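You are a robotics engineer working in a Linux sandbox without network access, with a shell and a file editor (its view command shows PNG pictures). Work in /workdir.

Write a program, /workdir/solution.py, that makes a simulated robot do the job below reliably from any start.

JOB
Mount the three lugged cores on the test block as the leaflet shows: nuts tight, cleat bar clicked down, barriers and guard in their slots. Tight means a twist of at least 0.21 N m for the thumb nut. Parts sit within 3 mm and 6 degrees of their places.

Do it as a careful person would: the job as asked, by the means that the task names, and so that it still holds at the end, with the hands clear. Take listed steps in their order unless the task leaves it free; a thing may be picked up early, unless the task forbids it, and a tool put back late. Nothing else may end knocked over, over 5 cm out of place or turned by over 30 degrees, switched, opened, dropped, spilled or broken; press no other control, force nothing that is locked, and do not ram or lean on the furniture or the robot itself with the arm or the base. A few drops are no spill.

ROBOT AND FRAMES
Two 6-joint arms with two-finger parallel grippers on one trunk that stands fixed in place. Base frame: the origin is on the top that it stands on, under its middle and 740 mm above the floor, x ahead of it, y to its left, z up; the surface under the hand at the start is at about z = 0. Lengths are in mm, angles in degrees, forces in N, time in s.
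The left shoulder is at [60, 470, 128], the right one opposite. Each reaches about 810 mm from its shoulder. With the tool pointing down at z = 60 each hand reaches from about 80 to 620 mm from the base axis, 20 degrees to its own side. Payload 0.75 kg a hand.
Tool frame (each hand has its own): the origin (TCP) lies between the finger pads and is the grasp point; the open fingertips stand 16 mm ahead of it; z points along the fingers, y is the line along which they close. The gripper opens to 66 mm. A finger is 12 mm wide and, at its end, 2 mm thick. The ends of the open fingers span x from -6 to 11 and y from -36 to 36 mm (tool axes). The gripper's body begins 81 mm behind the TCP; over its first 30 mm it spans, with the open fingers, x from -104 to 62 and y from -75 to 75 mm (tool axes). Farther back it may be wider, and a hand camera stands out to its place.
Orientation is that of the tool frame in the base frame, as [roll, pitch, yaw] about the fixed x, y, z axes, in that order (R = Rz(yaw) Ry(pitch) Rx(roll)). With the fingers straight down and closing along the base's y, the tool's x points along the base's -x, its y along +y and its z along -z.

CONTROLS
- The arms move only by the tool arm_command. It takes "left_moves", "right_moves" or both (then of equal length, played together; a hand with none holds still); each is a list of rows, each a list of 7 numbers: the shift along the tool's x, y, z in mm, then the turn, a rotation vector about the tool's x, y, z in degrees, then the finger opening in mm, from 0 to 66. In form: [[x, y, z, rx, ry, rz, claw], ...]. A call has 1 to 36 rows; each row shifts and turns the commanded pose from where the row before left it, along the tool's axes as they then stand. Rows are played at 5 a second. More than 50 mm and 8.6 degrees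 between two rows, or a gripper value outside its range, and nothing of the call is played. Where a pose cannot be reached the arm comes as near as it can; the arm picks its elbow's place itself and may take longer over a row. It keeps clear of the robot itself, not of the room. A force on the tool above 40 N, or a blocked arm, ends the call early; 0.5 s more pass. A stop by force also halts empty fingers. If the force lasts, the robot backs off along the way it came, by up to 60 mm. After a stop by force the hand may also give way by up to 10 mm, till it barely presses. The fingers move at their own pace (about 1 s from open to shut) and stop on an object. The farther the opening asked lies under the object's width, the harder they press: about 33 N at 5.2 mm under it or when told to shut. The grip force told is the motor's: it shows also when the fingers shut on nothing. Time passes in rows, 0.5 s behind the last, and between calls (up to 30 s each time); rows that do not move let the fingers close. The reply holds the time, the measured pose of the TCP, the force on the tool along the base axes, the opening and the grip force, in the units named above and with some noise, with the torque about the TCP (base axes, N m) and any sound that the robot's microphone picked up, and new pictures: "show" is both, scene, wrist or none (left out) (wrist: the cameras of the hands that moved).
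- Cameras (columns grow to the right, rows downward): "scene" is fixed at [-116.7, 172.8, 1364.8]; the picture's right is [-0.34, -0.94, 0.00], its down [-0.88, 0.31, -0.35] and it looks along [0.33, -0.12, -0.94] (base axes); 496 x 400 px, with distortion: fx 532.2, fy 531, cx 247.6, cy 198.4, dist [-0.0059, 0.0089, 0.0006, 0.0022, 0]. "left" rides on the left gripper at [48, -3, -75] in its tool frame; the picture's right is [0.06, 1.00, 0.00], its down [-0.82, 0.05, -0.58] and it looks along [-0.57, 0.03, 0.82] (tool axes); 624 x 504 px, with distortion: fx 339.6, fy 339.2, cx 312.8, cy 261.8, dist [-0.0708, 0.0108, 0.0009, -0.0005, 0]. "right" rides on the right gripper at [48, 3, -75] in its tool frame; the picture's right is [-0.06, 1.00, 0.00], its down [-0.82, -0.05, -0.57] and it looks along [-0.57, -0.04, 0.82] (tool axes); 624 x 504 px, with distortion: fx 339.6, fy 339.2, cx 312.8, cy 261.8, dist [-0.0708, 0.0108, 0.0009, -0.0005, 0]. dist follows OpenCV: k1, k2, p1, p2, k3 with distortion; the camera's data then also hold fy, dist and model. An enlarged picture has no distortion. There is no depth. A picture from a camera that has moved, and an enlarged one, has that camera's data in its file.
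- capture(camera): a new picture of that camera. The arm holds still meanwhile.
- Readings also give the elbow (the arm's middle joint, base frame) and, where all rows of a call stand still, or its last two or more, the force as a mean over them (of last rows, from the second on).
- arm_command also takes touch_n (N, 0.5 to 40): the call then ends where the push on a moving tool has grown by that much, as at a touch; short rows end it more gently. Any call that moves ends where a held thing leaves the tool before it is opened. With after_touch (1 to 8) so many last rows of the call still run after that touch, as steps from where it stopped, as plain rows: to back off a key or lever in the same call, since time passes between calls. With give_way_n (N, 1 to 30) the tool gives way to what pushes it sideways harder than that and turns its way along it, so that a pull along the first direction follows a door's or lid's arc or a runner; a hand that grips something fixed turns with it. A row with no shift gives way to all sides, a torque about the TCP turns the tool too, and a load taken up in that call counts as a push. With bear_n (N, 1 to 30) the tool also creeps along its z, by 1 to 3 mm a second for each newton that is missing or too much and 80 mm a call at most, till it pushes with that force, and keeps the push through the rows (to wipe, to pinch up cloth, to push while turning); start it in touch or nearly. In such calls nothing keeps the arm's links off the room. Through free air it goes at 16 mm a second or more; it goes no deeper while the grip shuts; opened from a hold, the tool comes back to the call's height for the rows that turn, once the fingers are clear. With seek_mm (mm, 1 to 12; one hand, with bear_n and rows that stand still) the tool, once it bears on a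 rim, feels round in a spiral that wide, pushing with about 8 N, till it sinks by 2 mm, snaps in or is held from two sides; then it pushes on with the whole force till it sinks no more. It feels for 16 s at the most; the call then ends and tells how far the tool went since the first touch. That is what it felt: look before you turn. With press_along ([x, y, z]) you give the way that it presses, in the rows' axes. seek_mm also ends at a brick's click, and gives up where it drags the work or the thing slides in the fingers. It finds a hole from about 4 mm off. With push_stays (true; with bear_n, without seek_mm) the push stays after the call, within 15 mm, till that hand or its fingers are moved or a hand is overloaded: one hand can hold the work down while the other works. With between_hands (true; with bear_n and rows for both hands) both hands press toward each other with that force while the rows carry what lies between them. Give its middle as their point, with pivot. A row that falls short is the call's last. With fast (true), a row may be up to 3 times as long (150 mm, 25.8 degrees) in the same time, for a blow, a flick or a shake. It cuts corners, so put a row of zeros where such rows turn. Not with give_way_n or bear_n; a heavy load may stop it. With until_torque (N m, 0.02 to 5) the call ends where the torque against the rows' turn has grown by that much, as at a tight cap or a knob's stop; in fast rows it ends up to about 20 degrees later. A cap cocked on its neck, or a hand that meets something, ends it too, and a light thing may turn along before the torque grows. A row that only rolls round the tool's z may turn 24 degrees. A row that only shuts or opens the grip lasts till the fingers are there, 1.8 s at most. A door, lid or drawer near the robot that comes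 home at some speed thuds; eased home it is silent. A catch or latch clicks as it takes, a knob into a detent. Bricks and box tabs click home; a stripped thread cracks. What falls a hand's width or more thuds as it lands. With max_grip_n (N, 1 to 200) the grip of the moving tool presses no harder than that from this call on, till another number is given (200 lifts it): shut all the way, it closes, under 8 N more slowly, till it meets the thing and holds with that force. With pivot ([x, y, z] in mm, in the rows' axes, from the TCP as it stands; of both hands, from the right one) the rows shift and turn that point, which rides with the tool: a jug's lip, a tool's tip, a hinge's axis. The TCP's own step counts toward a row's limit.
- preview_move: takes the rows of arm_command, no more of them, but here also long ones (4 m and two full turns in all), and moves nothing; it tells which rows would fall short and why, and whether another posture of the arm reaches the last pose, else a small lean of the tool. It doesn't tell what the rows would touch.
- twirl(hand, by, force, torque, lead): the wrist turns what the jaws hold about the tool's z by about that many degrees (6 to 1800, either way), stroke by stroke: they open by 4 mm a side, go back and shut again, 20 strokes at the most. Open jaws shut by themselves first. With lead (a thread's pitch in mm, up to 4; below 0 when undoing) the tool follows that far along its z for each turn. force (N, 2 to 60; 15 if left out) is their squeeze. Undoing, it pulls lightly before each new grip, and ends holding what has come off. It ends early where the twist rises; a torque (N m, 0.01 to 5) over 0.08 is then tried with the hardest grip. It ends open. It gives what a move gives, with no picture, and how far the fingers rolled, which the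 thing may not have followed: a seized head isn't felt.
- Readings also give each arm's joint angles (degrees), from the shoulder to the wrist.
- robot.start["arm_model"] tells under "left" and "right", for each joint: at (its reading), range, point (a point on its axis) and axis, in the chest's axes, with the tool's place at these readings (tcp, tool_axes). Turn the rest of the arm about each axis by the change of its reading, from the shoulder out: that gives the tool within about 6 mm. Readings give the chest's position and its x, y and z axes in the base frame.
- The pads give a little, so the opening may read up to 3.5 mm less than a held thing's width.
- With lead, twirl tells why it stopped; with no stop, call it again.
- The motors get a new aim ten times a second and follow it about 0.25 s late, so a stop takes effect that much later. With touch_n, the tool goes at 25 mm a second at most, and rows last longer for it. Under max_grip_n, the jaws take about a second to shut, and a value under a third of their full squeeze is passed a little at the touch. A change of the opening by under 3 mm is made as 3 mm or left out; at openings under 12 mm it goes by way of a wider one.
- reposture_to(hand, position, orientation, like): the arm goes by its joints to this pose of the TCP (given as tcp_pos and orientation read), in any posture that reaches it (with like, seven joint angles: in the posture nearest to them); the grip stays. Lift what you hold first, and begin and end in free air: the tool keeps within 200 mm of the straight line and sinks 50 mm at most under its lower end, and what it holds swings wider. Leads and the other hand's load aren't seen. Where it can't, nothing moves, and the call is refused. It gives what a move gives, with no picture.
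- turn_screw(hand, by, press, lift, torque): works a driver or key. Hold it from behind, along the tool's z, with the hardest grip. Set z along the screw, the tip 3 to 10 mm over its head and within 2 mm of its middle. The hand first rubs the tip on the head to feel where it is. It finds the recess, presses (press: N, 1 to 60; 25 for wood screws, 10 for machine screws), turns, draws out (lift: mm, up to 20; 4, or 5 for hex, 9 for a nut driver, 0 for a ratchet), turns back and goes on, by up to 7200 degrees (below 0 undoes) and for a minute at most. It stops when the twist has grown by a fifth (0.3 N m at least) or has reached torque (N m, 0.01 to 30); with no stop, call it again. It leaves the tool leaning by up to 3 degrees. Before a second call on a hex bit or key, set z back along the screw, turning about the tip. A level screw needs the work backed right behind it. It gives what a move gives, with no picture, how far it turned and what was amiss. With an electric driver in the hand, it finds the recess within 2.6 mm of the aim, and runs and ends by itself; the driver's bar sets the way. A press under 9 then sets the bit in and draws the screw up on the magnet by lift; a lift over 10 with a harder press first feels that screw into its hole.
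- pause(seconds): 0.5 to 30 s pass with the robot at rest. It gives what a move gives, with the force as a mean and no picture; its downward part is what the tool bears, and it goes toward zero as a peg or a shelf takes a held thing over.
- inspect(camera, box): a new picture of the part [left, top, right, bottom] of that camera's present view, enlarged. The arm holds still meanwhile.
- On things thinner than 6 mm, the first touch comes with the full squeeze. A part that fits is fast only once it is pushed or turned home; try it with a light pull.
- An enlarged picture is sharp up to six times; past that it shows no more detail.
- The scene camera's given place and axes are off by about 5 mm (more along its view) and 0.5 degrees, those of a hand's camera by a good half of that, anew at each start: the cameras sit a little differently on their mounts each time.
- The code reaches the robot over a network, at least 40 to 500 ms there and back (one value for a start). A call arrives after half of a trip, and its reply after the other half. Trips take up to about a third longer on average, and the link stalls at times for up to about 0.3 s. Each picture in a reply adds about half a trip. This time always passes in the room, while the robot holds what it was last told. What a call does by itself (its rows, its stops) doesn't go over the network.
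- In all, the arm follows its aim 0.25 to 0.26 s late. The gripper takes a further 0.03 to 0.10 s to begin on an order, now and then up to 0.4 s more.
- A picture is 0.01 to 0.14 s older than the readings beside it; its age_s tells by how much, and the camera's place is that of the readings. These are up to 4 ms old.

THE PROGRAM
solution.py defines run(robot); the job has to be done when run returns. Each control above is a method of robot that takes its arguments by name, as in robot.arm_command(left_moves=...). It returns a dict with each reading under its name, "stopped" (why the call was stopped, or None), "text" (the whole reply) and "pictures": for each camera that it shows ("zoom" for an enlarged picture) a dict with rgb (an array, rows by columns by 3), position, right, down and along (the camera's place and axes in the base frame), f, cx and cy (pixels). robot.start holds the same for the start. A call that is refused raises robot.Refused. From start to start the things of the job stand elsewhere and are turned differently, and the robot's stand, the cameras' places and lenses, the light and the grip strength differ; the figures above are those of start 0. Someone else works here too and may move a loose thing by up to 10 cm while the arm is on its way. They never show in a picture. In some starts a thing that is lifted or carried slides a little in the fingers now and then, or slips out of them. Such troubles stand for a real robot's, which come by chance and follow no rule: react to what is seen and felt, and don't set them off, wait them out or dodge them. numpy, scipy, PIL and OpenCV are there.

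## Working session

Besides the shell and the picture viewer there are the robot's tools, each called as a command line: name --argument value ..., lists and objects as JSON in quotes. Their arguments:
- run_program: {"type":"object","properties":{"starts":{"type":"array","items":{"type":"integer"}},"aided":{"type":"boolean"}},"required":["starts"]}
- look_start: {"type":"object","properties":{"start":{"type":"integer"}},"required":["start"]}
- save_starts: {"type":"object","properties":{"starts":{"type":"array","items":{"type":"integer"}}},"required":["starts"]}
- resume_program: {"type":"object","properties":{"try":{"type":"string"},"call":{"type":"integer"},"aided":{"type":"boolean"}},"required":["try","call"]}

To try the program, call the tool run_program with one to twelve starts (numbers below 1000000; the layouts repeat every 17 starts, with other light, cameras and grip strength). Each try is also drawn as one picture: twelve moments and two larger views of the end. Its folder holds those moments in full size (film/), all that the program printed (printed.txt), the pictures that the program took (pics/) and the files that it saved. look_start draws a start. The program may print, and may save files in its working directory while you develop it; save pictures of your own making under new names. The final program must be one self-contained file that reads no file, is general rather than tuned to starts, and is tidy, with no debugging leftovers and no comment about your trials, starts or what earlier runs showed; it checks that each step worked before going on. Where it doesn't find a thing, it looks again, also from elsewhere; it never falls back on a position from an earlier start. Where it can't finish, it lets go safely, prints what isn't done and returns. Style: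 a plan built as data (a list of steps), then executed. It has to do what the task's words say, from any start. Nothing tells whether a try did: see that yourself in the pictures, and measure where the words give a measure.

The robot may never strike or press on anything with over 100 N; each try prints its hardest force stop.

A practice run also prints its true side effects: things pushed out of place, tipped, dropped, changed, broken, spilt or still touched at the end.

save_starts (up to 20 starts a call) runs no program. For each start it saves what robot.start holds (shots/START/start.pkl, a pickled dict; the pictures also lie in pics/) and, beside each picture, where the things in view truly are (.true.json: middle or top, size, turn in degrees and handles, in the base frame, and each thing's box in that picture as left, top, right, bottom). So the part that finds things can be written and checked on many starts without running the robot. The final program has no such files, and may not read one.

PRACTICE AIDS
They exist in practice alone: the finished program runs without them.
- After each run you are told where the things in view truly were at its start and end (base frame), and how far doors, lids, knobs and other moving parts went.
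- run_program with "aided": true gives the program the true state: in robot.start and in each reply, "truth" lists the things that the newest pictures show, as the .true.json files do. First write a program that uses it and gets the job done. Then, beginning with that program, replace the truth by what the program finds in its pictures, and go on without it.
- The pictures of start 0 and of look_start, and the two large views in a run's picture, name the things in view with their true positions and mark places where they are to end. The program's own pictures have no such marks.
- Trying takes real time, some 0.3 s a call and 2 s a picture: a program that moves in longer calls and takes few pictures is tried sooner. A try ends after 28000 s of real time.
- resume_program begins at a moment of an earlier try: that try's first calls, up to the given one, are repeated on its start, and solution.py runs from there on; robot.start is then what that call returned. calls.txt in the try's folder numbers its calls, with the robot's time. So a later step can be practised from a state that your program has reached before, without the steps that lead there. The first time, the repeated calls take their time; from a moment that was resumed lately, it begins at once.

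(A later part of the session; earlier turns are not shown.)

run_program --starts '[3043,3047,3049,3051,3052,3053,3054,3055,3056,3057,3058,3063]'

```text
start 3043: the program ran to its end; ended at 334 s after 116 calls; force stops 0; side effects: none; picture: runs/075_start3043/film.png
truly, at the start (base frame, mm): lugged core middle [351.0, 230.0, 9.0], turned -73.0 degrees; lugged core middle [132.0, 240.0, 9.0], turned -168.0 degrees; lugged core middle [364.0, 359.0, 9.0], turned -110.0 degrees; phase barrier middle [362.0, -231.0, 42.0], turned -66.0 degrees; phase barrier middle [387.0, -285.0, 42.0], turned -66.0 degrees; terminal guard middle [326.0, 19.0, 47.0], turned -170.0 degrees; thumb nut middle [470.0, -98.0, 9.0], turned -129.0 degrees; thumb nut middle [316.0, -426.0, 9.0], turned -156.0 degrees; thumb nut middle [130.0, -335.0, 9.0], turned -39.0 degrees; cleat bar middle [480.0, -241.0, 12.0], turned 83.0 degrees; slotted plywood holder middle [374.0, -258.0, 13.0], turned -66.0 degrees; leaflet middle [674.0, 36.0, 133.0], turned -90.0 degrees
truly, at the end (base frame, mm): lugged core middle [351.0, 230.0, 9.0], turned -73.0 degrees; lugged core middle [132.0, 240.0, 9.0], turned -168.0 degrees; lugged core middle [344.0, 422.0, 9.0], turned -130.0 degrees; phase barrier middle [362.0, -231.0, 42.0], turned -66.0 degrees; phase barrier middle [387.0, -285.0, 42.0], turned -66.0 degrees; terminal guard middle [330.0, 479.0, 47.0], turned 180.0 degrees; thumb nut middle [470.0, -98.0, 9.0], turned -129.0 degrees; thumb nut middle [316.0, -426.0, 9.0], turned -156.0 degrees; thumb nut middle [130.0, -335.0, 9.0], turned -39.0 degrees; cleat bar middle [480.0, -241.0, 12.0], turned 83.0 degrees; slotted plywood holder middle [374.0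, -258.0, 13.0], turned -66.0 degrees
Stopped: neither hand can bring the guard there. Not done: red core on its stud; yellow core on its stud; blue core on its stud; thumb nut tight on the red core; thumb nut tight on the yellow core; thumb nut tight on the blue core; cleat bar clicked down; barrier between red and yellow; barrier between yellow and blue; guard in its slots.

start 3047: the program ran to its end; ended at 1755 s after 705 calls; force stops 0; side effects: none; picture: runs/075_start3047/film.png
truly, at the start (base frame, mm): lugged core middle [256.0, 338.0, 9.0], turned 23.0 degrees; lugged core middle [384.0, 333.0, 9.0], turned -174.0 degrees; lugged core middle [464.0, -25.0, 9.0], turned -7.0 degrees; phase barrier middle [315.0, -196.0, 42.0], turned -100.0 degrees; phase barrier middle [304.0, -255.0, 42.0], turned -100.0 degrees; terminal guard middle [464.0, 375.0, 47.0], turned 91.0 degrees; thumb nut middle [174.0, 6.0, 9.0], turned -63.0 degrees; thumb nut middle [203.0, -264.0, 9.0], turned -3.0 degrees; thumb nut middle [575.0, -252.0, 9.0], turned 14.0 degrees; cleat bar middle [443.0, -231.0, 12.0], turned -93.0 degrees; slotted plywood holder middle [309.0, -226.0, 13.0], turned -100.0 degrees; leaflet middle [639.0, 108.0, 133.0], turned -89.0 degrees
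truly, at the end (base frame, mm): lugged core middle [307.0, 0.0, 41.0], turned -90.0 degrees; lugged core middle [307.0, -76.0, 41.0], turned -90.0 degrees; lugged core middle [307.0, 75.0, 41.0], turned -89.0 degrees; phase barrier middle [370.0, 37.0, 42.0], turned 90.0 degrees; phase barrier middle [370.0, -37.0, 42.0], turned -90.0 degrees; terminal guard middle [370.0, 0.0, 59.0], turned -90.0 degrees; thumb nut middle [370.0, 75.0, 45.0], turned 73.0 degrees; thumb nut middle [370.0, 0.0, 45.0], turned -66.0 degrees; thumb nut middle [370.0, -75.0, 45.0], turned -12.0 degrees; cleat bar middle [265.0, 0.0, 63.0], turned -90.0 degrees; slotted plywood holder middle [309.0, -225.0, 13.0], turned -100.0 degrees

start 3049: the program ran to its end; ended at 1794 s after 709 calls; force stops 0; side effects: none; picture: runs/075_start3049/film.png
truly, at the start (base frame, mm): lugged core middle [117.0, -71.0, 9.0], turned -160.0 degrees; lugged core middle [287.0, 130.0, 9.0], turned -113.0 degrees; lugged core middle [141.0, 217.0, 9.0], turned -141.0 degrees; phase barrier middle [393.0, -321.0, 42.0], turned -93.0 degrees; phase barrier middle [389.0, -380.0, 42.0], turned -93.0 degrees; terminal guard middle [485.0, 112.0, 47.0], turned 96.0 degrees; thumb nut middle [118.0, -270.0, 9.0], turned -132.0 degrees; thumb nut middle [244.0, -332.0, 9.0], turned -119.0 degrees; thumb nut middle [490.0, -160.0, 9.0], turned 18.0 degrees; cleat bar middle [336.0, -243.0, 12.0], turned 1.0 degrees; slotted plywood holder middle [391.0, -350.0, 13.0], turned -93.0 degrees
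truly, at the end (base frame, mm): lugged core middle [306.0, -100.0, 41.0], turned -90.0 degrees; lugged core middle [308.0, -175.0, 41.0], turned -90.0 degrees; lugged core middle [307.0, -26.0, 41.0], turned -90.0 degrees; phase barrier middle [370.0, -63.0, 42.0], turned -90.0 degrees; phase barrier middle [370.0, -137.0, 42.0], turned -90.0 degrees; terminal guard middle [370.0, -100.0, 59.0], turned 90.0 degrees; thumb nut middle [370.0, -175.0, 45.0], turned 171.0 degrees; thumb nut middle [370.0, -100.0, 45.0], turned -158.0 degrees; thumb nut middle [370.0, -25.0, 45.0], turned -25.0 degrees; cleat bar middle [265.0, -100.0, 63.0], turned 90.0 degrees; slotted plywood holder middle [391.0, -350.0, 13.0], turned -94.0 degrees

start 3051: the program ran to its end; ended at 1809 s after 686 calls; force stops 0; side effects: none; picture: runs/075_start3051/film.png
truly, at the start (base frame, mm): lugged core middle [370.0, 201.0, 9.0], turned -75.0 degrees; lugged core middle [332.0, 270.0, 9.0], turned -95.0 degrees; lugged core middle [207.0, 412.0, 9.0], turned 133.0 degrees; phase barrier middle [286.0, -214.0, 42.0], turned -110.0 degrees; phase barrier middle [266.0, -270.0, 42.0], turned -110.0 degrees; terminal guard middle [495.0, 391.0, 47.0], turned 74.0 degrees; thumb nut middle [204.0, -11.0, 9.0], turned 15.0 degrees; thumb nut middle [162.0, -244.0, 9.0], turned -93.0 degrees; thumb nut middle [172.0, -149.0, 9.0], turned 83.0 degrees; cleat bar middle [481.0, -97.0, 12.0], turned 71.0 degrees; slotted plywood holder middle [276.0, -242.0, 13.0], turned -110.0 degrees; leaflet middle [665.0, -6.0, 133.0], turned -89.0 degrees
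truly, at the end (base frame, mm): lugged core middle [307.0, 1.0, 41.0], turned -90.0 degrees; lugged core middle [307.0, -75.0, 41.0], turned -90.0 degrees; lugged core middle [308.0, 75.0, 41.0], turned -90.0 degrees; phase barrier middle [370.0, 37.0, 42.0], turned 90.0 degrees; phase barrier middle [370.0, -38.0, 42.0], turned -90.0 degrees; terminal guard middle [370.0, 0.0, 59.0], turned -90.0 degrees; thumb nut middle [370.0, 75.0, 45.0], turned -37.0 degrees; thumb nut middle [370.0, -75.0, 45.0], turned -158.0 degrees; thumb nut middle [370.0, 0.0, 45.0], turned -22.0 degrees; cleat bar middle [265.0, 0.0, 63.0], turned 90.0 degrees; slotted plywood holder middle [275.0, -244.0, 13.0], turned -111.0 degrees

start 3052: the program ran to its end; ended at 2007 s after 733 calls; force stops 0; side effects: none; picture: runs/075_start3052/film.png
truly, at the start (base frame, mm): lugged core middle [502.0, -45.0, 9.0], turned -14.0 degrees; lugged core middle [132.0, 189.0, 9.0], turned -92.0 degrees; lugged core middle [168.0, 303.0, 9.0], turned -106.0 degrees; phase barrier middle [367.0, -182.0, 42.0], turned -92.0 degrees; phase barrier middle [364.0, -242.0, 42.0], turned -92.0 degrees; terminal guard middle [491.0, 401.0, 47.0], turned -109.0 degrees; thumb nut middle [169.0, 1.0, 9.0], turned 164.0 degrees; thumb nut middle [269.0, -226.0, 9.0], turned -24.0 degrees; thumb nut middle [43.0, -243.0, 9.0], turned -2.0 degrees; cleat bar middle [469.0, -293.0, 12.0], turned 77.0 degrees; slotted plywood holder middle [365.0, -212.0, 13.0], turned -92.0 degrees; leaflet middle [650.0, 20.0, 133.0], turned -90.0 degrees
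truly, at the end (base frame, mm): lugged core middle [307.0, 1.0, 41.0], turned -90.0 degrees; lugged core middle [307.0, -76.0, 41.0], turned -90.0 degrees; lugged core middle [308.0, 75.0, 41.0], turned -90.0 degrees; phase barrier middle [370.0, 38.0, 42.0], turned 90.0 degrees; phase barrier middle [371.0, -38.0, 42.0], turned -90.0 degrees; terminal guard middle [371.0, -1.0, 59.0], turned 90.0 degrees; thumb nut middle [370.0, 75.0, 45.0], turned -22.0 degrees; thumb nut middle [370.0, 0.0, 45.0], turned -75.0 degrees; thumb nut middle [370.0, -75.0, 45.0], turned 157.0 degrees; cleat bar middle [265.0, 0.0, 63.0], turned 90.0 degrees; slotted plywood holder middle [366.0, -211.0, 13.0], turned -92.0 degrees

start 3053: the program ran to its end; ended at 2361 s after 805 calls; force stops 0; side effects: none; picture: runs/075_start3053/film.png
truly, at the start (base frame, mm): lugged core middle [252.0, 126.0, 9.0], turned -53.0 degrees; lugged core middle [116.0, 271.0, 9.0], turned 40.0 degrees; lugged core middle [251.0, 280.0, 9.0], turned -5.0 degrees; phase barrier middle [276.0, -302.0, 42.0], turned -85.0 degrees; phase barrier middle [281.0, -361.0, 42.0], turned -85.0 degrees; terminal guard middle [408.0, 197.0, 47.0], turned -108.0 degrees; thumb nut middle [78.0, -46.0, 9.0], turned 147.0 degrees; thumb nut middle [34.0, -331.0, 9.0], turned -93.0 degrees; thumb nut middle [10.0, -115.0, 9.0], turned 70.0 degrees; cleat bar middle [386.0, -501.0, 12.0], turned 134.0 degrees; leaflet middle [518.0, -183.0, 133.0], turned -83.0 degrees; slotted plywood holder middle [278.0, -331.0, 13.0], turned -85.0 degrees
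truly, at the end (base frame, mm): lugged core middle [206.0, -100.0, 41.0], turned -91.0 degrees; lugged core middle [207.0, -175.0, 41.0], turned -91.0 degrees; lugged core middle [207.0, -25.0, 41.0], turned -90.0 degrees; phase barrier middle [270.0, -62.0, 42.0], turned -90.0 degrees; phase barrier middle [270.0, -138.0, 42.0], turned -90.0 degrees; terminal guard middle [270.0, -100.0, 59.0], turned -90.0 degrees; thumb nut middle [270.0, -25.0, 45.0], turned 133.0 degrees; thumb nut middle [270.0, -175.0, 45.0], turned 179.0 degrees; thumb nut middle [270.0, -100.0, 45.0], turned 36.0 degrees; cleat bar middle [165.0, -100.0, 63.0], turned -90.0 degrees; slotted plywood holder middle [278.0, -331.0, 13.0], turned -85.0 degrees; leaflet middle [518.0, -183.0, 133.0], turned -83.0 degrees

start 3054: the program ran to its end; ended at 1822 s after 698 calls; force stops 0; side effects: none; picture: runs/075_start3054/film.png
truly, at the start (base frame, mm): lugged core middle [302.0, 289.0, 9.0], turned -76.0 degrees; lugged core middle [458.0, 513.0, 9.0], turned -108.0 degrees; lugged core middle [133.0, 91.0, 9.0], turned 54.0 degrees; phase barrier middle [372.0, -120.0, 42.0], turned -85.0 degrees; phase barrier middle [377.0, -180.0, 42.0], turned -85.0 degrees; terminal guard middle [475.0, 320.0, 47.0], turned 95.0 degrees; thumb nut middle [161.0, -168.0, 9.0], turned -142.0 degrees; thumb nut middle [490.0, -70.0, 9.0], turned 51.0 degrees; thumb nut middle [306.0, -252.0, 9.0], turned 137.0 degrees; cleat bar middle [426.0, -353.0, 12.0], turned 179.0 degrees; slotted plywood holder middle [375.0, -150.0, 13.0], turned -85.0 degrees; leaflet middle [643.0, 87.0, 133.0], turned -88.0 degrees
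truly, at the end (base frame, mm): lugged core middle [308.0, 101.0, 41.0], turned -90.0 degrees; lugged core middle [308.0, 25.0, 41.0], turned -90.0 degrees; lugged core middle [308.0, 175.0, 41.0], turned -90.0 degrees; phase barrier middle [370.0, 138.0, 42.0], turned -90.0 degrees; phase barrier middle [370.0, 62.0, 42.0], turned -90.0 degrees; terminal guard middle [370.0, 100.0, 59.0], turned 90.0 degrees; thumb nut middle [370.0, 100.0, 45.0], turned -19.0 degrees; thumb nut middle [370.0, 175.0, 45.0], turned 89.0 degrees; thumb nut middle [370.0, 25.0, 45.0], turned 84.0 degrees; cleat bar middle [265.0, 100.0, 63.0], turned -90.0 degrees; slotted plywood holder middle [375.0, -149.0, 13.0], turned -86.0 degrees

start 3055: the program ran to its end; ended at 1875 s after 724 calls; force stops 0; side effects: none; picture: runs/075_start3055/film.png
truly, at the start (base frame, mm): lugged core middle [131.0, 214.0, 9.0], turned -77.0 degrees; lugged core middle [257.0, 433.0, 9.0], turned 37.0 degrees; lugged core middle [368.0, 437.0, 9.0], turned 5.0 degrees; phase barrier middle [215.0, -203.0, 42.0], turned -61.0 degrees; phase barrier middle [244.0, -255.0, 42.0], turned -61.0 degrees; terminal guard middle [481.0, 299.0, 47.0], turned -75.0 degrees; thumb nut middle [398.0, -324.0, 9.0], turned 111.0 degrees; thumb nut middle [413.0, -131.0, 9.0], turned -28.0 degrees; thumb nut middle [276.0, -395.0, 9.0], turned 149.0 degrees; cleat bar middle [462.0, -271.0, 12.0], turned -79.0 degrees; slotted plywood holder middle [230.0, -229.0, 13.0], turned -61.0 degrees; leaflet middle [671.0, 152.0, 133.0], turned -86.0 degrees
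truly, at the end (base frame, mm): lugged core middle [307.0, 50.0, 41.0], turned -90.0 degrees; lugged core middle [307.0, -24.0, 41.0], turned -90.0 degrees; lugged core middle [307.0, 125.0, 41.0], turned -90.0 degrees; phase barrier middle [370.0, 88.0, 42.0], turned 90.0 degrees; phase barrier middle [370.0, 13.0, 42.0], turned 90.0 degrees; terminal guard middle [371.0, 49.0, 59.0], turned -90.0 degrees; thumb nut middle [370.0, 50.0, 45.0], turned -93.0 degrees; thumb nut middle [370.0, 125.0, 45.0], turned -139.0 degrees; thumb nut middle [370.0, -25.0, 45.0], turned 128.0 degrees; cleat bar middle [265.0, 50.0, 63.0], turned -90.0 degrees; slotted plywood holder middle [230.0, -229.0, 13.0], turned -61.0 degrees

start 3056: the program ran to its end; ended at 1750 s after 678 calls; force stops 0; side effects: none; picture: runs/075_start3056/film.png
truly, at the start (base frame, mm): lugged core middle [389.0, 177.0, 9.0], turned -105.0 degrees; lugged core middle [488.0, 36.0, 9.0], turned -13.0 degrees; lugged core middle [253.0, 458.0, 9.0], turned 62.0 degrees; phase barrier middle [378.0, -210.0, 42.0], turned -95.0 degrees; phase barrier middle [373.0, -269.0, 42.0], turned -95.0 degrees; terminal guard middle [477.0, 410.0, 47.0], turned -47.0 degrees; thumb nut middle [268.0, 177.0, 9.0], turned -64.0 degrees; thumb nut middle [261.0, -269.0, 9.0], turned -146.0 degrees; thumb nut middle [200.0, -399.0, 9.0], turned 43.0 degrees; cleat bar middle [536.0, -330.0, 12.0], turned -40.0 degrees; slotted plywood holder middle [375.0, -239.0, 13.0], turned -95.0 degrees; leaflet middle [675.0, 12.0, 133.0], turned -88.0 degrees
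truly, at the end (base frame, mm): lugged core middle [307.0, 0.0, 41.0], turned -91.0 degrees; lugged core middle [306.0, -76.0, 41.0], turned -90.0 degrees; lugged core middle [307.0, 75.0, 41.0], turned -90.0 degrees; phase barrier middle [369.0, 37.0, 42.0], turned 90.0 degrees; phase barrier middle [370.0, -37.0, 42.0], turned -91.0 degrees; terminal guard middle [370.0, 0.0, 59.0], turned -90.0 degrees; thumb nut middle [370.0, 75.0, 45.0], turned -56.0 degrees; thumb nut middle [370.0, 0.0, 45.0], turned 171.0 degrees; thumb nut middle [370.0, -75.0, 45.0], turned 180.0 degrees; cleat bar middle [265.0, 0.0, 63.0], turned 90.0 degrees; slotted plywood holder middle [375.0, -240.0, 13.0], turned -95.0 degrees

start 3057: the program ran to its end; ended at 2092 s after 743 calls; force stops 0; side effects: none; picture: runs/075_start3057/film.png
truly, at the start (base frame, mm): lugged core middle [122.0, 139.0, 9.0], turned -13.0 degrees; lugged core middle [486.0, 531.0, 9.0], turned 77.0 degrees; lugged core middle [241.0, 406.0, 9.0], turned -84.0 degrees; phase barrier middle [375.0, -49.0, 42.0], turned -112.0 degrees; phase barrier middle [353.0, -105.0, 42.0], turned -112.0 degrees; terminal guard middle [464.0, 269.0, 47.0], turned 100.0 degrees; thumb nut middle [510.0, -32.0, 9.0], turned -99.0 degrees; thumb nut middle [332.0, -227.0, 9.0], turned 77.0 degrees; thumb nut middle [132.0, -175.0, 9.0], turned -173.0 degrees; cleat bar middle [557.0, -247.0, 12.0], turned 60.0 degrees; slotted plywood holder middle [364.0, -77.0, 13.0], turned -112.0 degrees; leaflet middle [657.0, 195.0, 133.0], turned -90.0 degrees
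truly, at the end (base frame, mm): lugged core middle [308.0, 150.0, 41.0], turned -90.0 degrees; lugged core middle [307.0, 75.0, 41.0], turned -90.0 degrees; lugged core middle [308.0, 225.0, 41.0], turned -90.0 degrees; phase barrier middle [371.0, 188.0, 42.0], turned 90.0 degrees; phase barrier middle [370.0, 113.0, 42.0], turned -90.0 degrees; terminal guard middle [370.0, 150.0, 59.0], turned 90.0 degrees; thumb nut middle [370.0, 225.0, 45.0], turned -80.0 degrees; thumb nut middle [370.0, 150.0, 45.0], turned 139.0 degrees; thumb nut middle [370.0, 75.0, 45.0], turned -40.0 degrees; cleat bar middle [265.0, 150.0, 63.0], turned 90.0 degrees

start 3058: the program ran to its end; ended at 2056 s after 760 calls; force stops 0; side effects: none; picture: runs/075_start3058/film.png
truly, at the start (base frame, mm): lugged core middle [488.0, 52.0, 9.0], turned -27.0 degrees; lugged core middle [355.0, 245.0, 9.0], turned 129.0 degrees; lugged core middle [189.0, 300.0, 9.0], turned 67.0 degrees; phase barrier middle [355.0, -284.0, 42.0], turned -114.0 degrees; phase barrier middle [331.0, -339.0, 42.0], turned -114.0 degrees; terminal guard middle [489.0, 349.0, 47.0], turned 91.0 degrees; thumb nut middle [325.0, -177.0, 9.0], turned 97.0 degrees; thumb nut middle [220.0, -301.0, 9.0], turned 156.0 degrees; thumb nut middle [244.0, -195.0, 9.0], turned -116.0 degrees; cleat bar middle [499.0, -201.0, 12.0], turned -109.0 degrees; slotted plywood holder middle [343.0, -311.0, 13.0], turned -114.0 degrees; leaflet middle [677.0, -11.0, 133.0], turned -87.0 degrees
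truly, at the end (base frame, mm): lugged core middle [308.0, 0.0, 41.0], turned -90.0 degrees; lugged core middle [306.0, -76.0, 41.0], turned -90.0 degrees; lugged core middle [308.0, 75.0, 41.0], turned -90.0 degrees; phase barrier middle [370.0, 37.0, 42.0], turned 90.0 degrees; phase barrier middle [370.0, -38.0, 42.0], turned -90.0 degrees; terminal guard middle [371.0, -1.0, 59.0], turned 90.0 degrees; thumb nut middle [370.0, 75.0, 45.0], turned -165.0 degrees; thumb nut middle [370.0, -75.0, 45.0], turned 105.0 degrees; thumb nut middle [370.0, 0.0, 45.0], turned -3.0 degrees; cleat bar middle [265.0, 0.0, 63.0], turned -90.0 degrees; slotted plywood holder middle [343.0, -312.0, 13.0], turned -114.0 degrees

start 3063: the program ran to its end; ended at 1911 s after 740 calls; force stops 0; side effects: none; picture: runs/075_start3063/film.png
truly, at the start (base frame, mm): lugged core middle [388.0, -152.0, 9.0], turned -145.0 degrees; lugged core middle [235.0, -220.0, 9.0], turned 60.0 degrees; lugged core middle [226.0, -390.0, 9.0], turned -2.0 degrees; phase barrier middle [66.0, 258.0, 42.0], turned 87.0 degrees; phase barrier middle [70.0, 318.0, 42.0], turned 87.0 degrees; terminal guard middle [15.0, -216.0, 47.0], turned 92.0 degrees; thumb nut middle [320.0, -25.0, 9.0], turned -76.0 degrees; thumb nut middle [27.0, 117.0, 9.0], turned -46.0 degrees; thumb nut middle [354.0, 378.0, 9.0], turned -34.0 degrees; cleat bar middle [420.0, 206.0, 12.0], turned -91.0 degrees; slotted plywood holder middle [68.0, 288.0, 13.0], turned 87.0 degrees
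truly, at the end (base frame, mm): lugged core middle [192.0, 0.0, 41.0], turned 90.0 degrees; lugged core middle [192.0, 75.0, 41.0], turned 89.0 degrees; lugged core middle [192.0, -75.0, 41.0], turned 90.0 degrees; phase barrier middle [131.0, -38.0, 42.0], turned 90.0 degrees; phase barrier middle [130.0, 38.0, 42.0], turned 90.0 degrees; terminal guard middle [129.0, 0.0, 59.0], turned 90.0 degrees; thumb nut middle [130.0, -75.0, 45.0], turned -82.0 degrees; thumb nut middle [130.0, 0.0, 45.0], turned -83.0 degrees; thumb nut middle [130.0, 75.0, 45.0], turned -20.0 degrees; cleat bar middle [235.0, 0.0, 63.0], turned -90.0 degrees; slotted plywood holder middle [68.0, 288.0, 13.0], turned 87.0 degrees
```

```bash
cd /workdir && grep -v "^\[[0-9 ]*\] cal " runs/075_start3043/log.txt | cut -c1-190 | tail -48; python3 dev/strokes.py 075 | head -5; python3 dev/sm.py 075 200
```

```text
[28 97] calibrated True (331.9 1.2 0.0 | -89.8 t0.0) from (322.0 -8.0 0.0 | -90.0 t0.0) (1.8 0.0 -0.1 -3.5 -0.2 -1.2) (-0.4 -0.2 0.1 1.2 -2.0 -3.2)
[28 97] STATE 0
[28 97] STEP red core on its stud
[32 110] spot guard (336.0 20.0 0.0 | 11.0 t0.0) -> (333.0 20.2 -0.3 | 10.3 t0.1) [(128, 128), (128, 128), (76, 126), (91, 127), (97, 129), (39, 129), (24, 129)]
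[35 120] spot holder (380.0 -256.0 0.0 | 114.0 t0.0) -> (381.1 -256.8 0.4 | 114.2 t0.2) [(104, 126), (177, 218), (104, 126), (47, 132), (177, 218), (25, 208), (64, 126), (56, 127), (69, 126)
[37 122] spot barrier (393.5 -284.1 12.5 | 114.2 t0.2) -> (392.7 -283.5 12.4 | 114.4 t0.6) [(49, 55)]
[39 125] spot barrier (368.9 -229.4 12.4 | 114.2 t0.2) -> (368.0 -228.5 12.4 | 114.5 t1.1) [(50, 55)]
[41 128] spot cleat bar (486.7 -241.3 0.0 | 84.0 t0.0) -> (486.6 -240.2 -0.1 | 83.2 t0.8) [(176, 186), (176, 186), (101, 173), (176, 186), (176, 186), (176, 186), (176, 186)]
[44 136] spot red core (368.0 356.0 0.0 | -109.0 t0.0) -> (367.1 360.3 -0.8 | -109.6 t0.3) [(112, 112), (112, 112), (65, 65), (46, 112), (40, 87), (112, 112), (112, 112), (112, 112), (112, 1
[46 140] spot yellow core (357.3 229.3 0.0 | -73.0 t0.0) -> (355.1 231.1 -0.2 | -73.2 t0.1) [(116, 116), (116, 116), (70, 114), (40, 84), (39, 114), (116, 116), (116, 116), (116, 116), (116,
[48 144] spot blue core (138.7 238.7 0.0 | -168.0 t0.0) -> (136.6 238.1 -1.1 | -167.5 t0.2) [(112, 112), (112, 112), (65, 65), (21, 116), (42, 70), (112, 112), (112, 112), (112, 112), (112, 
[51 155] spot thumb nut (140.0 -337.3 0.0 | -1.0 t0.0) -> (137.0 -332.8 -1.0 | -3.6 t0.2) [(61, 66), (61, 66), (62, 66), (61, 66), (61, 66), (62, 66)]
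[53 160] spot thumb nut (326.7 -428.0 0.0 | -1.0 t0.0) -> (323.2 -424.5 0.2 | -1.0 t0.1) [(63, 66), (63, 66), (62, 66), (63, 66), (62, 66), (63, 66)]
[55 165] spot thumb nut (478.7 -97.3 0.0 | -1.0 t0.0) -> (476.9 -97.5 0.1 | -1.0 t0.1) [(62, 67), (62, 67), (62, 67), (62, 67), (62, 67), (62, 67)]
[55 165] PICK guard left grasp (3.0 0.0 93.0 0.0 180.0 0.0) cost 0.3 0.0 open 38 38 (333.0 20.2 0.0 | 10.3 t0.0) -> (330.0 480.0 0.0 | 0.0 t0.0) 
[58 176]  part (-0.0 0.2 -0.0 0.0 -0.0 -0.0) 128 128
[60 178]  part (0.3 -1.3 0.1 -0.2 -0.1 0.0) 127 127
[66 188]  settled 5 el 55 (-0.7 -0.6 0.4) (-0.6 0.5 0.1)
[68 192]  lowered -0.7 True F [3.5, -5.8, 2.5]
[72 197]  hold (0.5 0.4 -1.5 0.2 -0.3 -0.0) 72 72 w 15.3
[74 204]  hold (0.5 0.4 -1.5 0.2 -0.3 -0.0) 72 72 w 15.3
[74 204]    block  72 72 part off (-2.1 2.2 55.2 0.2 0.3 -0.0)
[76 206]  hold (0.5 0.4 -1.5 0.2 -0.3 -0.0) 72 72 w 15.3
[76 206]    block  72 72 part off (-0.4 -2.3 28.7 -0.1 -0.1 0.3)
[76 206]  ASIDE bias (0.0 0.0 0.0 0.0 0.0 0.0) 72 72 guard (-476.5 -0.8 28.7 0.1 -0.2 90.1) 72 72 pic 76
[78 208]  hold (0.5 0.4 -1.5 0.2 -0.3 -0.0) 72 72 w 15.3
[78 208]    block  72 72 part off (-0.6 3.3 20.7 0.2 0.1 -0.2)
[82 214]  settled 4 el 125 (0.4 0.5 -0.2) (0.2 -0.0 -0.1)
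[85 218]  lowered 1.0 True F [2.2, -2.5, 13.4]
[86 218]  hold (0.5 0.4 -1.5 0.2 -0.3 -0.0) 72 72 w 15.3
[86 218]    block  72 72 part off (1.5 0.5 0.4 -0.2 -0.2 0.1)
[86 218]  GO_IN True (1.5 0.5 0.4 -0.2 -0.2 0.1) F [2.2, -2.5, 13.4]
[88 223] PICK red core left grasp (0.0 1.0 20.0 -127.3 127.3 0.0) cost 0.0 0.1 open 40 40 (367.1 360.3 0.0 | -109.6 t0.0) -> (313.7 76.2 32.0 | -89.8 t0.0) 
[90 228] TROUBLE in sight_part : the red core is no longer where it was
[91 231] STEP red core on its stud
[100 254]  anyhow red core* [95, 97, 100] 70 (346.5 423.4 0.4 | -129.6 t0.2) 246 258
[106 278]  anyhow red core* [102, 104, 106] 70 (346.1 423.1 0.3 | -129.5 t0.5) 267 281
[106 278] FALLEN red core (346.5 423.4 7.5) -> (346.1 423.1 -0.1 | -129.5 t0.5) False ('truth', [])
[106 278] FALLEN red core (367.1 360.3 6.7) -> (346.1 423.1 -0.1 | -129.5 t0.5) False ('truth', [])
[106 278] TROUBLE in mount : neither hand can bring the guard there
[106 278] STEP red core on its stud
[115 314]  anyhow red core* [110, 112, 115] 70 (345.7 423.0 -0.1 | -129.5 t0.4) 258 270
[115 314] FALLEN red core (346.1 423.1 7.4) -> (345.7 423.0 -0.1 | -129.5 t0.4) False ('truth', [])
[115 314] TROUBLE in mount : neither hand can bring the guard there
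[116 334] FINISHED
33 largest z jump pct [ 1.3  3.2  4.6  7.1  9.7 11.1] force [13.3 17.  25.  27.1]
075_start3058 1 left 373 24 [1.5 1.  1.9] [ 9.7  4.  11.1] F 26 el 43
075_start3055 2 right 450 24 [0.9 1.3 1.8] [3.1 4.5 9.6] F 22 el 57
075_start3049 0 right 245 25 [1.3 1.3 1.4] [4.1 5.8 8.7] F 21 el 56
075_start3051 1 left 339 24 [0.9 1.2 2.1] [2.8 3.  7.3] F 25 el 44
075_start3043 |red@28 L+ L <90:the red core is no longer where it was> |red@91 <106:neither hand can bring the guard there> |red@106 <115:neither hand can bring the guard there>
075_start3047 |red@29 L+ |yell@91 L+ |blue@122 L+ L+ |nut@187 L+ T |nut@307 R+ T |nut@425 R+ T |clea@560 R+ |barr@594 R+ |barr@629 R+ |guar@664 L+
075_start3049 |red@31 L+ |yell@106 R+ |blue@139 Lr+ R+ |nut@200 R+ T |nut@319 R+ T |nut@438 R+ T |clea@561 R+ |barr@593 R+ |barr@627 R+ |guar@662 L+
075_start3051 |red@29 Lr+ L+ |yell@114 L+ |blue@148 L+ |nut@180 L+ T |nut@292 R+ T |nut@413 R+ T |clea@529 R+ |barr@567 R+ |barr@604 R+ |guar@642 L+
075_start3052 |red@30 L+ |yell@94 R+ |blue@126 Lr+ L <166:the left arm can't reach that far>+ |blue@177 L [STOP196] <196:the blue core slipped out of the fingers> |blue@198 L+ |nut@237 L+ T |nut@345 R+ T |nut@451 R
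075_start3053 |red@31 L+ |yell@115 Lr+ R+ |blue@176 Lr+ R+ |nut@240 R+ T |nut@367 R+ T |nut@492 R+ T |clea@613 R+ |barr@648 R+ |barr@683 R+ |guar@717 L---+
075_start3054 |red@29 L+ |yell@89 L+ |blue@121 L+ |nut@157 L+ T |nut@266 R+ T |nut@382 R <389:the thumb nut is no longer where it was> |nut@390 R+ T |clea@515 R+ |barr@552 Rr+ L+ |barr@622 R+ |guar@657 L+
075_start3055 |red@29 L <60:the red core is no longer where it was> |red@61 L+ |yell@105 L+ |blue@135 L+ |nut@168 R+ T |nut@283 R+ T |nut@407 R+ T |clea@569 R+ |barr@605 R+ |barr@644 R+ |guar@683 L+
075_start3056 |red@30 L+ |yell@89 L+ |blue@122 R+ |nut@154 L+ T |nut@271 R+ T |nut@394 R+ T |clea@521 R+ |barr@558 R+ |barr@598 R+ |guar@633 L+
075_start3057 |red@29 L+ |yell@162 L+ |blue@195 L+ |nut@227 L+ T |nut@333 Rr+ L+ T |nut@462 R+ T |clea@580 R-+ |barr@630 L+ |barr@668 L+ |guar@703 L+
075_start3058 |red@28 L+ |yell@87 R+ |blue@122 L+ |nut@157 R+ T |nut@269 R <276:the thumb nut is no longer where it was> |nut@277 R [STOP308] <308:the thumb nut slipped out of the fingers> |nut@310 R+ T |nut@455 R+
075_start3063 |red@29 R+ |yell@89 R+ |blue@125 R+ |nut@164 R+ T |nut@307 L+ T |nut@451 L+ T |clea@581 L+ |barr@616 L+ |barr@654 L+ |guar@689 R+
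```

View /workdir/runs/075_start3043/film.png

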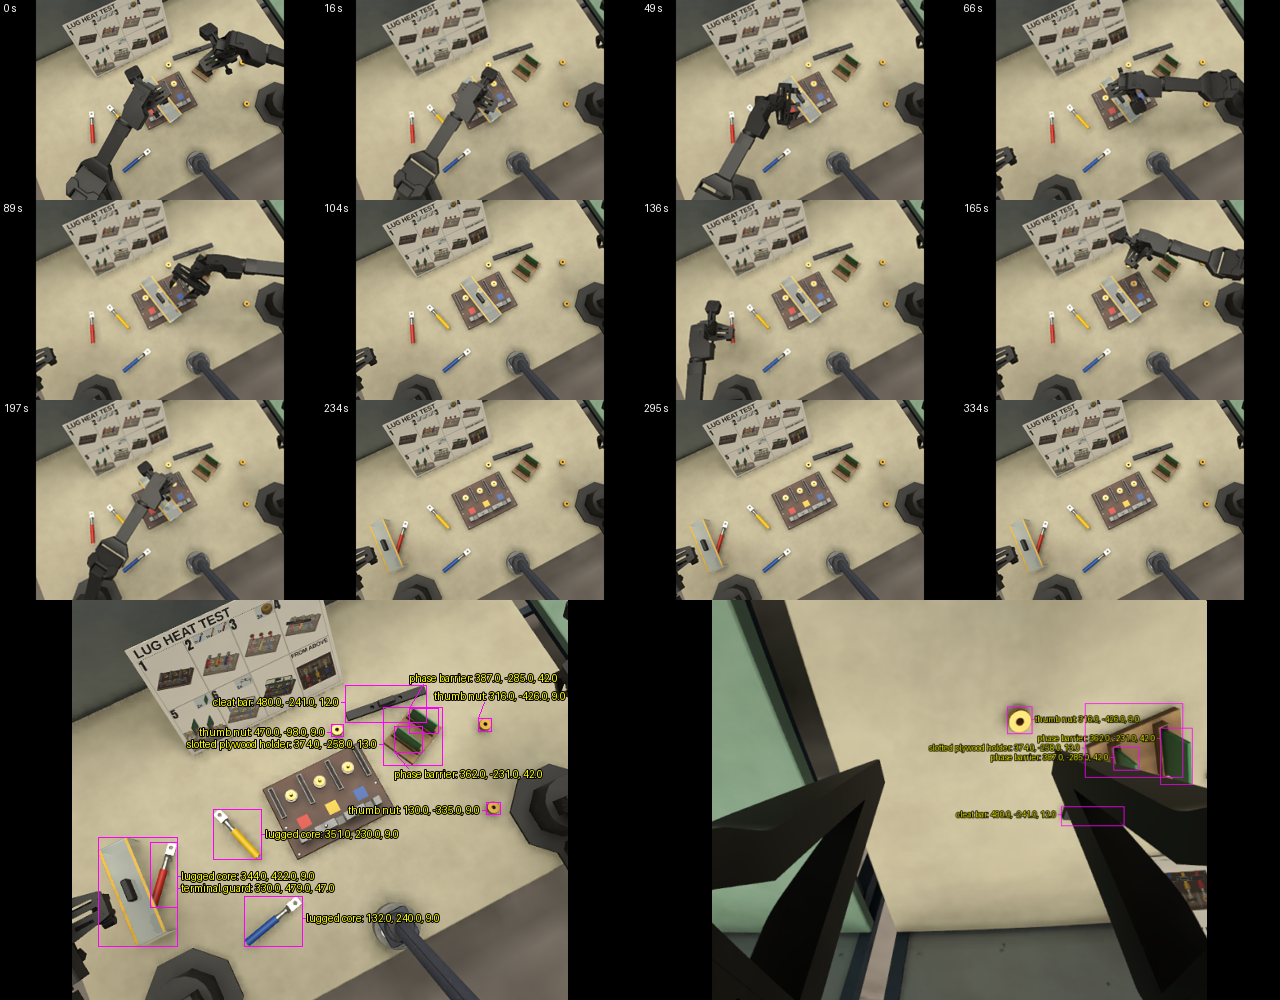

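```bash
cd /workdir && cat src/i_routes.py && cat src/k_job.py
```

```text
# --------------------------------------------------------------------------------------- routes

RELAY_COST = 1.6


@dataclass
class Leg:
    """One carry of a part by one hand."""
    hand: Hand
    grasp: Grasp
    pick: Reach
    drop: Reach
    last: bool = True

    @property
    def cost(self):
        return self.pick.cost + self.drop.cost


def resting(part):
    """The pose of a part; if it was measured as about flat on the table, put exactly so."""
    flat = abs(part.pose[2, 3]) < 4 and not part.fallen
    return level(*part.pose[:2, 3], 0, yaw_of(part.pose)) if flat else part.pose


def reaches_at(part, place, holds, obstacles):
    """For each hand and grasp that can get at the part at a place, how it does so."""
    rated = {(hand, grasp): best_reach(hand, part.kind, grasp, place, obstacles, LIFT) for hand, grasp in holds}
    for hold, reach in rated.items():
        reach.cost += (hold[1].cost + part.failed_holds.count(hold)) / 2
    return {hold: reach for hold, reach in rated.items() if reach.cost < np.inf}


def least_cost(reaches):
    return min((reach.cost for reach in reaches.values()), default=np.inf)


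def likeliest(reaches, count=5):
    """The best few holds of each hand."""
    ranked = sorted(reaches, key=lambda hold: reaches[hold].cost)
    return [hold for i, hold in enumerate(ranked) if sum(other[0] is hold[0] for other in ranked[:i]) < count]


def cheapest(picks, drops):
    return min((Leg(*hold, picks[hold], drops[hold]) for hold in picks if hold in drops),
               key=lambda leg: leg.cost, default=None)


def and_above(pose, boxes):
    """A body, and the space that it passes through when it is lifted."""
    return [(shift(z=z) @ pose, boxes) for z in (0, 35, 70)]


def free_places(bench, part, obstacles, rest=np.eye(4)):
    """Costs and places for putting a part down for a while: a barrier on edge in a slot, all else on the table."""
    if part.kind is BARRIER and abs(rest[2, 0]) < 0.5:
        yaws = (0, 180) if rest[2, 2] < 0.5 else (0,)
        return [(0, slot @ turn(2, yaw) @ rest) for slot in bench.block_slots() for yaw in yaws
                if not bench.is_taken(slot, part if part.fallen else None, BARRIER)]
    bulk, places = part.kind.shape.outer_box, []
    yaws = np.arange(0, part.kind.period if rest[2, 2] > 0.99 else 360, 30)
    for x, y, yaw in grid(np.arange(130, 470, 40), np.arange(-520, 521, 40), yaws):
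        place = level(x, y, 0, yaw) @ rest
        if np.all(abs(apply(place, corners_of(bulk))[..., :2]) < (485, 560)):
            room = clearance(solids(and_above(place, bulk)), obstacles, 90)
            if room > 12:
                crowded = ramp(room, 25 + 0.6 * bulk[..., 2].max() + 30 * part.fallen, 12)
                places.append((gap(place, part.pose)[0] / 1000 + 1.5 * crowded, place))
    return sorted(places, key=lambda item: item[0])


def holds_at(part, spots, holds, obstacles):
    """The holds that will do at one of a few slots, or somewhere on the open table."""
    if len(spots) < 20:
        return {hold for _, spot in spots for hold in reaches_at(part, spot, holds, obstacles)}
    places = part.kind.turns(spots[0][1])
    return {(hand, grasp) for hand, grasp in holds
            if any(is_from_above(place @ grasp.pose, grasp.width + 8) for place in places)}


def righting_leg(bench, part, keep_clear, as_it_fell):
    """The carry that leaves a fallen part most nearly upright, at a place where it can be turned on.

    One that fell close to other things is first taken out by the surest hold.
    """
    obstacles, taken = bench.obstacles(part), bench.obstacles(part, also=[(bench.block, WORK_ROOM), *keep_clear])
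    holds, better = list(itertools.product(bench.hands, part.kind.fallen.grasps)), []
    picks = reaches_at(part, part.pose, holds, obstacles)
    for reach in picks.values():
        reach.cost += 3 * (1 + reach.tool[2, 2])
    if as_it_fell and clearance(solids([(part.pose, part.kind.shape.outer_box)]), obstacles) < 12:
        picks = {hold: reach for hold, reach in picks.items() if reach.cost < least_cost(picks) + 0.8}
    for rest in part.kind.fallen.rests if picks else ():
        spots = free_places(bench, part, taken, shift(z=2 * (0.1 < abs(rest[2, 2]) < 0.99)) @ rest)
        usable, legs = holds_at(part, spots, holds, obstacles), []
        firsts = likeliest({hold: picks[hold] for hold in picks if hold in usable}, 12)
        onward = next((usable & earlier for earlier in better if usable & earlier), ())
        for cost, spot in spots[:900] if firsts else ():
            leg = cheapest(picks, reaches_at(part, spot, firsts, obstacles))
            if leg and onward:
                cost += least_cost(reaches_at(part, spot, onward, obstacles))
            if leg and cost < np.inf:
                legs.append((cost + leg.cost, leg))
            if len(legs) == 25:
                break
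        if legs:
            return replace(min(legs, key=lambda item: item[0])[1], last=False)
        better.append(usable)
    raise Trouble(f"neither hand can get at the fallen {part.kind.name}", patience=2)


def next_leg(bench, part, place, keep_clear):
    """The first carry on the best route to a place, or with no place given, to any free one."""
    obstacles, holds = bench.obstacles(part), list(itertools.product(bench.hands, part.kind.grasps))
    taken = bench.obstacles(part, also=[(bench.block, WORK_ROOM), *keep_clear])
    picks = reaches_at(part, resting(part), holds, obstacles)
    drops = {} if place is None else reaches_at(part, place, [h for h in holds if h[1].cost < ROUGH], obstacles)
    best = cheapest(picks, drops)
    least, firsts, seconds = best.cost if best else np.inf, likeliest(picks), likeliest(drops)
    bound = sum(min((reach.cost + grasp.cost / 2 for (_, grasp), reach in reaches.items()), default=np.inf)
                for reaches in ([picks] if place is None else [picks, drops]))
    if least <= bound + RELAY_COST + 0.3:
        firsts = []
    for rest, spot in free_places(bench, part, taken) if firsts else ():
        rest += RELAY_COST
        if least <= bound + rest + 0.3:
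            break
        if place is not None:
            second = cheapest(reaches_at(part, spot, seconds, obstacles), drops)
            rest += second.cost if second else np.inf
        first = cheapest(picks, reaches_at(part, spot, firsts, obstacles)) if rest < least else None
        if first and first.cost + rest < least:
            best, least, first.last = first, first.cost + rest, place is None
    if best is None:
        raise Trouble(f"neither hand can bring the {part.kind.name} there", patience=2)
    return best


def in_the_way_of(bench, part):
    """A loose part that overhangs this one, or lies too close for the fingers to get at it well, if there is any."""
    grasps, worth = (part.kind.fallen.grasps, 10) if part.fallen else (part.kind.grasps, RELAY_COST - 0.8)
    holds = list(itertools.product(bench.hands, grasps))

    def cost(*without):
        return least_cost(reaches_at(part, resting(part), holds, bench.obstacles(part, *without)))

    near = [other for other in bench.movable() if other is not part and gap(other.pose, part.pose)[0] < 230]
    lifted = solids(and_above(part.pose, part.kind.shape.boxes)[1:])
    for other in near:
        if clearance(lifted, solids([(other.pose, other.kind.shape.boxes)])) < 0:
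            return other
    costs = {None: cost()}
    if costs[None] > worth:
        costs.update({other: cost(other) + worth for other in near})
    return min(costs, key=costs.get)
# ------------------------------------------------------------------------------------------ job

@dataclass(eq=False)
class Step:
    """One of the leaflet's steps: a kind of part and its place on the block.

    above: how far above that place it is let go. covers: earlier steps whose parts it shuts in.
    """
    name: str
    kind: Kind
    place: np.ndarray
    above: float = 0.0
    covers: tuple = ()


CORE_STEPS = {paint: Step(f"{paint} core on its stud", CORES[paint], shift(x, STUD_Y - LUG_HOLE, SEAT_Z))
              for paint, x in PHASES.items()}
NUT_STEPS = [Step(f"thumb nut tight on the {paint} core", NUT, shift(x, STUD_Y, SEAT_Z + LUG_THICKNESS),
                  above=THREAD_LENGTH, covers=(CORE_STEPS[paint],)) for paint, x in PHASES.items()]
BARRIER_STEPS = (Step("barrier between red and yellow", BARRIER, shift(-INNER_SLOT, STUD_Y, SLOT_FLOOR)),
                 Step("barrier between yellow and blue", BARRIER, shift(INNER_SLOT, STUD_Y, SLOT_FLOOR)))
PLAN = [*CORE_STEPS.values(),
        *NUT_STEPS,
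        Step("cleat bar clicked down", BAR, shift(0, SADDLE_Y, SADDLE_TOP)),
        *BARRIER_STEPS,
        Step("guard in its slots", GUARD, shift(0, STUD_Y, SLOT_FLOOR), covers=BARRIER_STEPS)]
ATTEMPTS = 10


def bring(bench, part, place, keep_clear=()):
    """Carries a part to a place, if need be by way of others; returns the hand that did so last."""
    for count in range(9):
        if part.fallen:
            leg = righting_leg(bench, part, keep_clear, as_it_fell=count == 0)
        else:
            leg = next_leg(bench, part, place, keep_clear)
        Carry(bench, part, leg).run()
        if leg.last:
            return leg.hand
        if part.fallen:
            bench.look_again(part)
            if part.pose is None:
                raise Trouble(f"the {part.kind.name} isn't where it was put down")
            if place is None or is_near(part, place):
                return None
    raise Trouble(f"the {part.kind.name} doesn't get to its place")


def make_room(bench, part):
    """Puts aside what stands over the block, or in the way of the fingers at the part."""
    for other in bench.movable():
        if other is not part and bench.is_over_block(other):
            bring(bench, other, None)
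    other = in_the_way_of(bench, part)
    if other:
        bring(bench, other, None, [(part.pose, part.kind.shape.bulk + [[-75], [75]])])


def is_near(part, place, above=0.0):
    """Whether a part needs no carrying; the bar does, as only its click tells that it is home."""
    height = np.clip((inverse(place) @ part.pose)[2, 3], 0, above)
    mm, degrees = misplacement(part.kind, part.pose, place @ shift(z=height))
    return part.kind is not BAR and mm < 2.5 and degrees < 5


def sits_well(bench, picture, part, on_block):
    """Measures how a part sits on the block, and tells if that is its place."""
    block = bench.block_in(picture)
    fit = fit_shape(part.kind.shape, [picture], block @ inverse(bench.block) @ part.pose, sureness(1.2, 2),
                    (8, 5, 3, 2), bench.things(part))
    if fit.share < 0.45:
        return False
    part.pose = not_below(bench.block @ inverse(block) @ fit.pose, bench.block @ on_block)
    mm, degrees = misplacement(part.kind, part.pose, bench.block @ on_block)
    return mm < 2.6 and degrees < 5


def check(bench, hand, part, on_block):
    """Looks at a part, with the hand that has just left it if there is one, and in doubt from elsewhere."""
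    middle, pictures = apply(part.pose, part.kind.middle), []
    if hand:
        hand.grip(OPEN)
    while len(pictures) < 2:
        pictures.append(hand.look() if hand and not pictures else bench.view(middle, unlike=pictures))
        if pictures[-1] is None:
            raise Trouble(f"neither hand can get a view of the {part.kind.name}", patience=2)
        if sits_well(bench, pictures[-1], part, on_block):
            return
    part.doubtful, part.fallen, part.mounted = True, True, ""
    raise Trouble(f"the {part.kind.name} doesn't sit in its place")


def mount(bench, step):
    """Takes a step from wherever things stand to its end, and checks the result."""
    bench.take_stock(step.kind)
    place = bench.block @ step.place
    parts = [part for part in bench.parts if part.kind is step.kind and part.pose is not None and not part.mounted]
    if not parts:
        raise Trouble(f"the {step.kind.name} wasn't found", patience=2)
    part, hand = min(parts, key=lambda part: gap(part.pose, place)[0]), None
    part.doubtful = True
    if not is_near(part, place, step.above):
        make_room(bench, part)
        if step.covers and bench.is_over_block(part):
            bring(bench, part, None)
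        for earlier in step.covers:
            check(bench, None, mounted_by(bench, earlier), earlier.place)
        hand = bring(bench, part, place @ shift(z=step.above))
        if step.above:
            check(bench, hand, part, step.place @ shift(z=step.above))
    if step.kind is NUT:
        tightening = Tightening(bench, part, place)
        tightening.run()
        hand = tightening.hand
    check(bench, hand, part, step.place)
    part.mounted, part.fallen = step.name, False


def mounted_by(bench, step):
    return next((part for part in bench.parts if part.mounted == step.name), None)


def steps_left(bench):
    return [step for step in PLAN if mounted_by(bench, step) is None]


def carry_out(bench):
    """Works at the first step that isn't done, until all are or one of them has had too much trouble."""
    troubles = {step: [] for step in PLAN}
    while left := steps_left(bench):
        try:
            if bench.block is None:
                bench.prepare()
            mount(bench, left[0])
        except Trouble as trouble:
            so_far = troubles[left[0]]
            so_far.append(str(trouble))
            if len(so_far) == ATTEMPTS or so_far.count(str(trouble)) == trouble.patience:
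                raise


def run(robot):
    bench = Bench(robot)
    try:
        carry_out(bench)
    except (Trouble, robot.Refused) as trouble:
        print(f"Stopped: {trouble}. Not done: {'; '.join(step.name for step in steps_left(bench))}.")
    for hand in bench.hands:
        with contextlib.suppress(Trouble):
            bench.park(hand)
```

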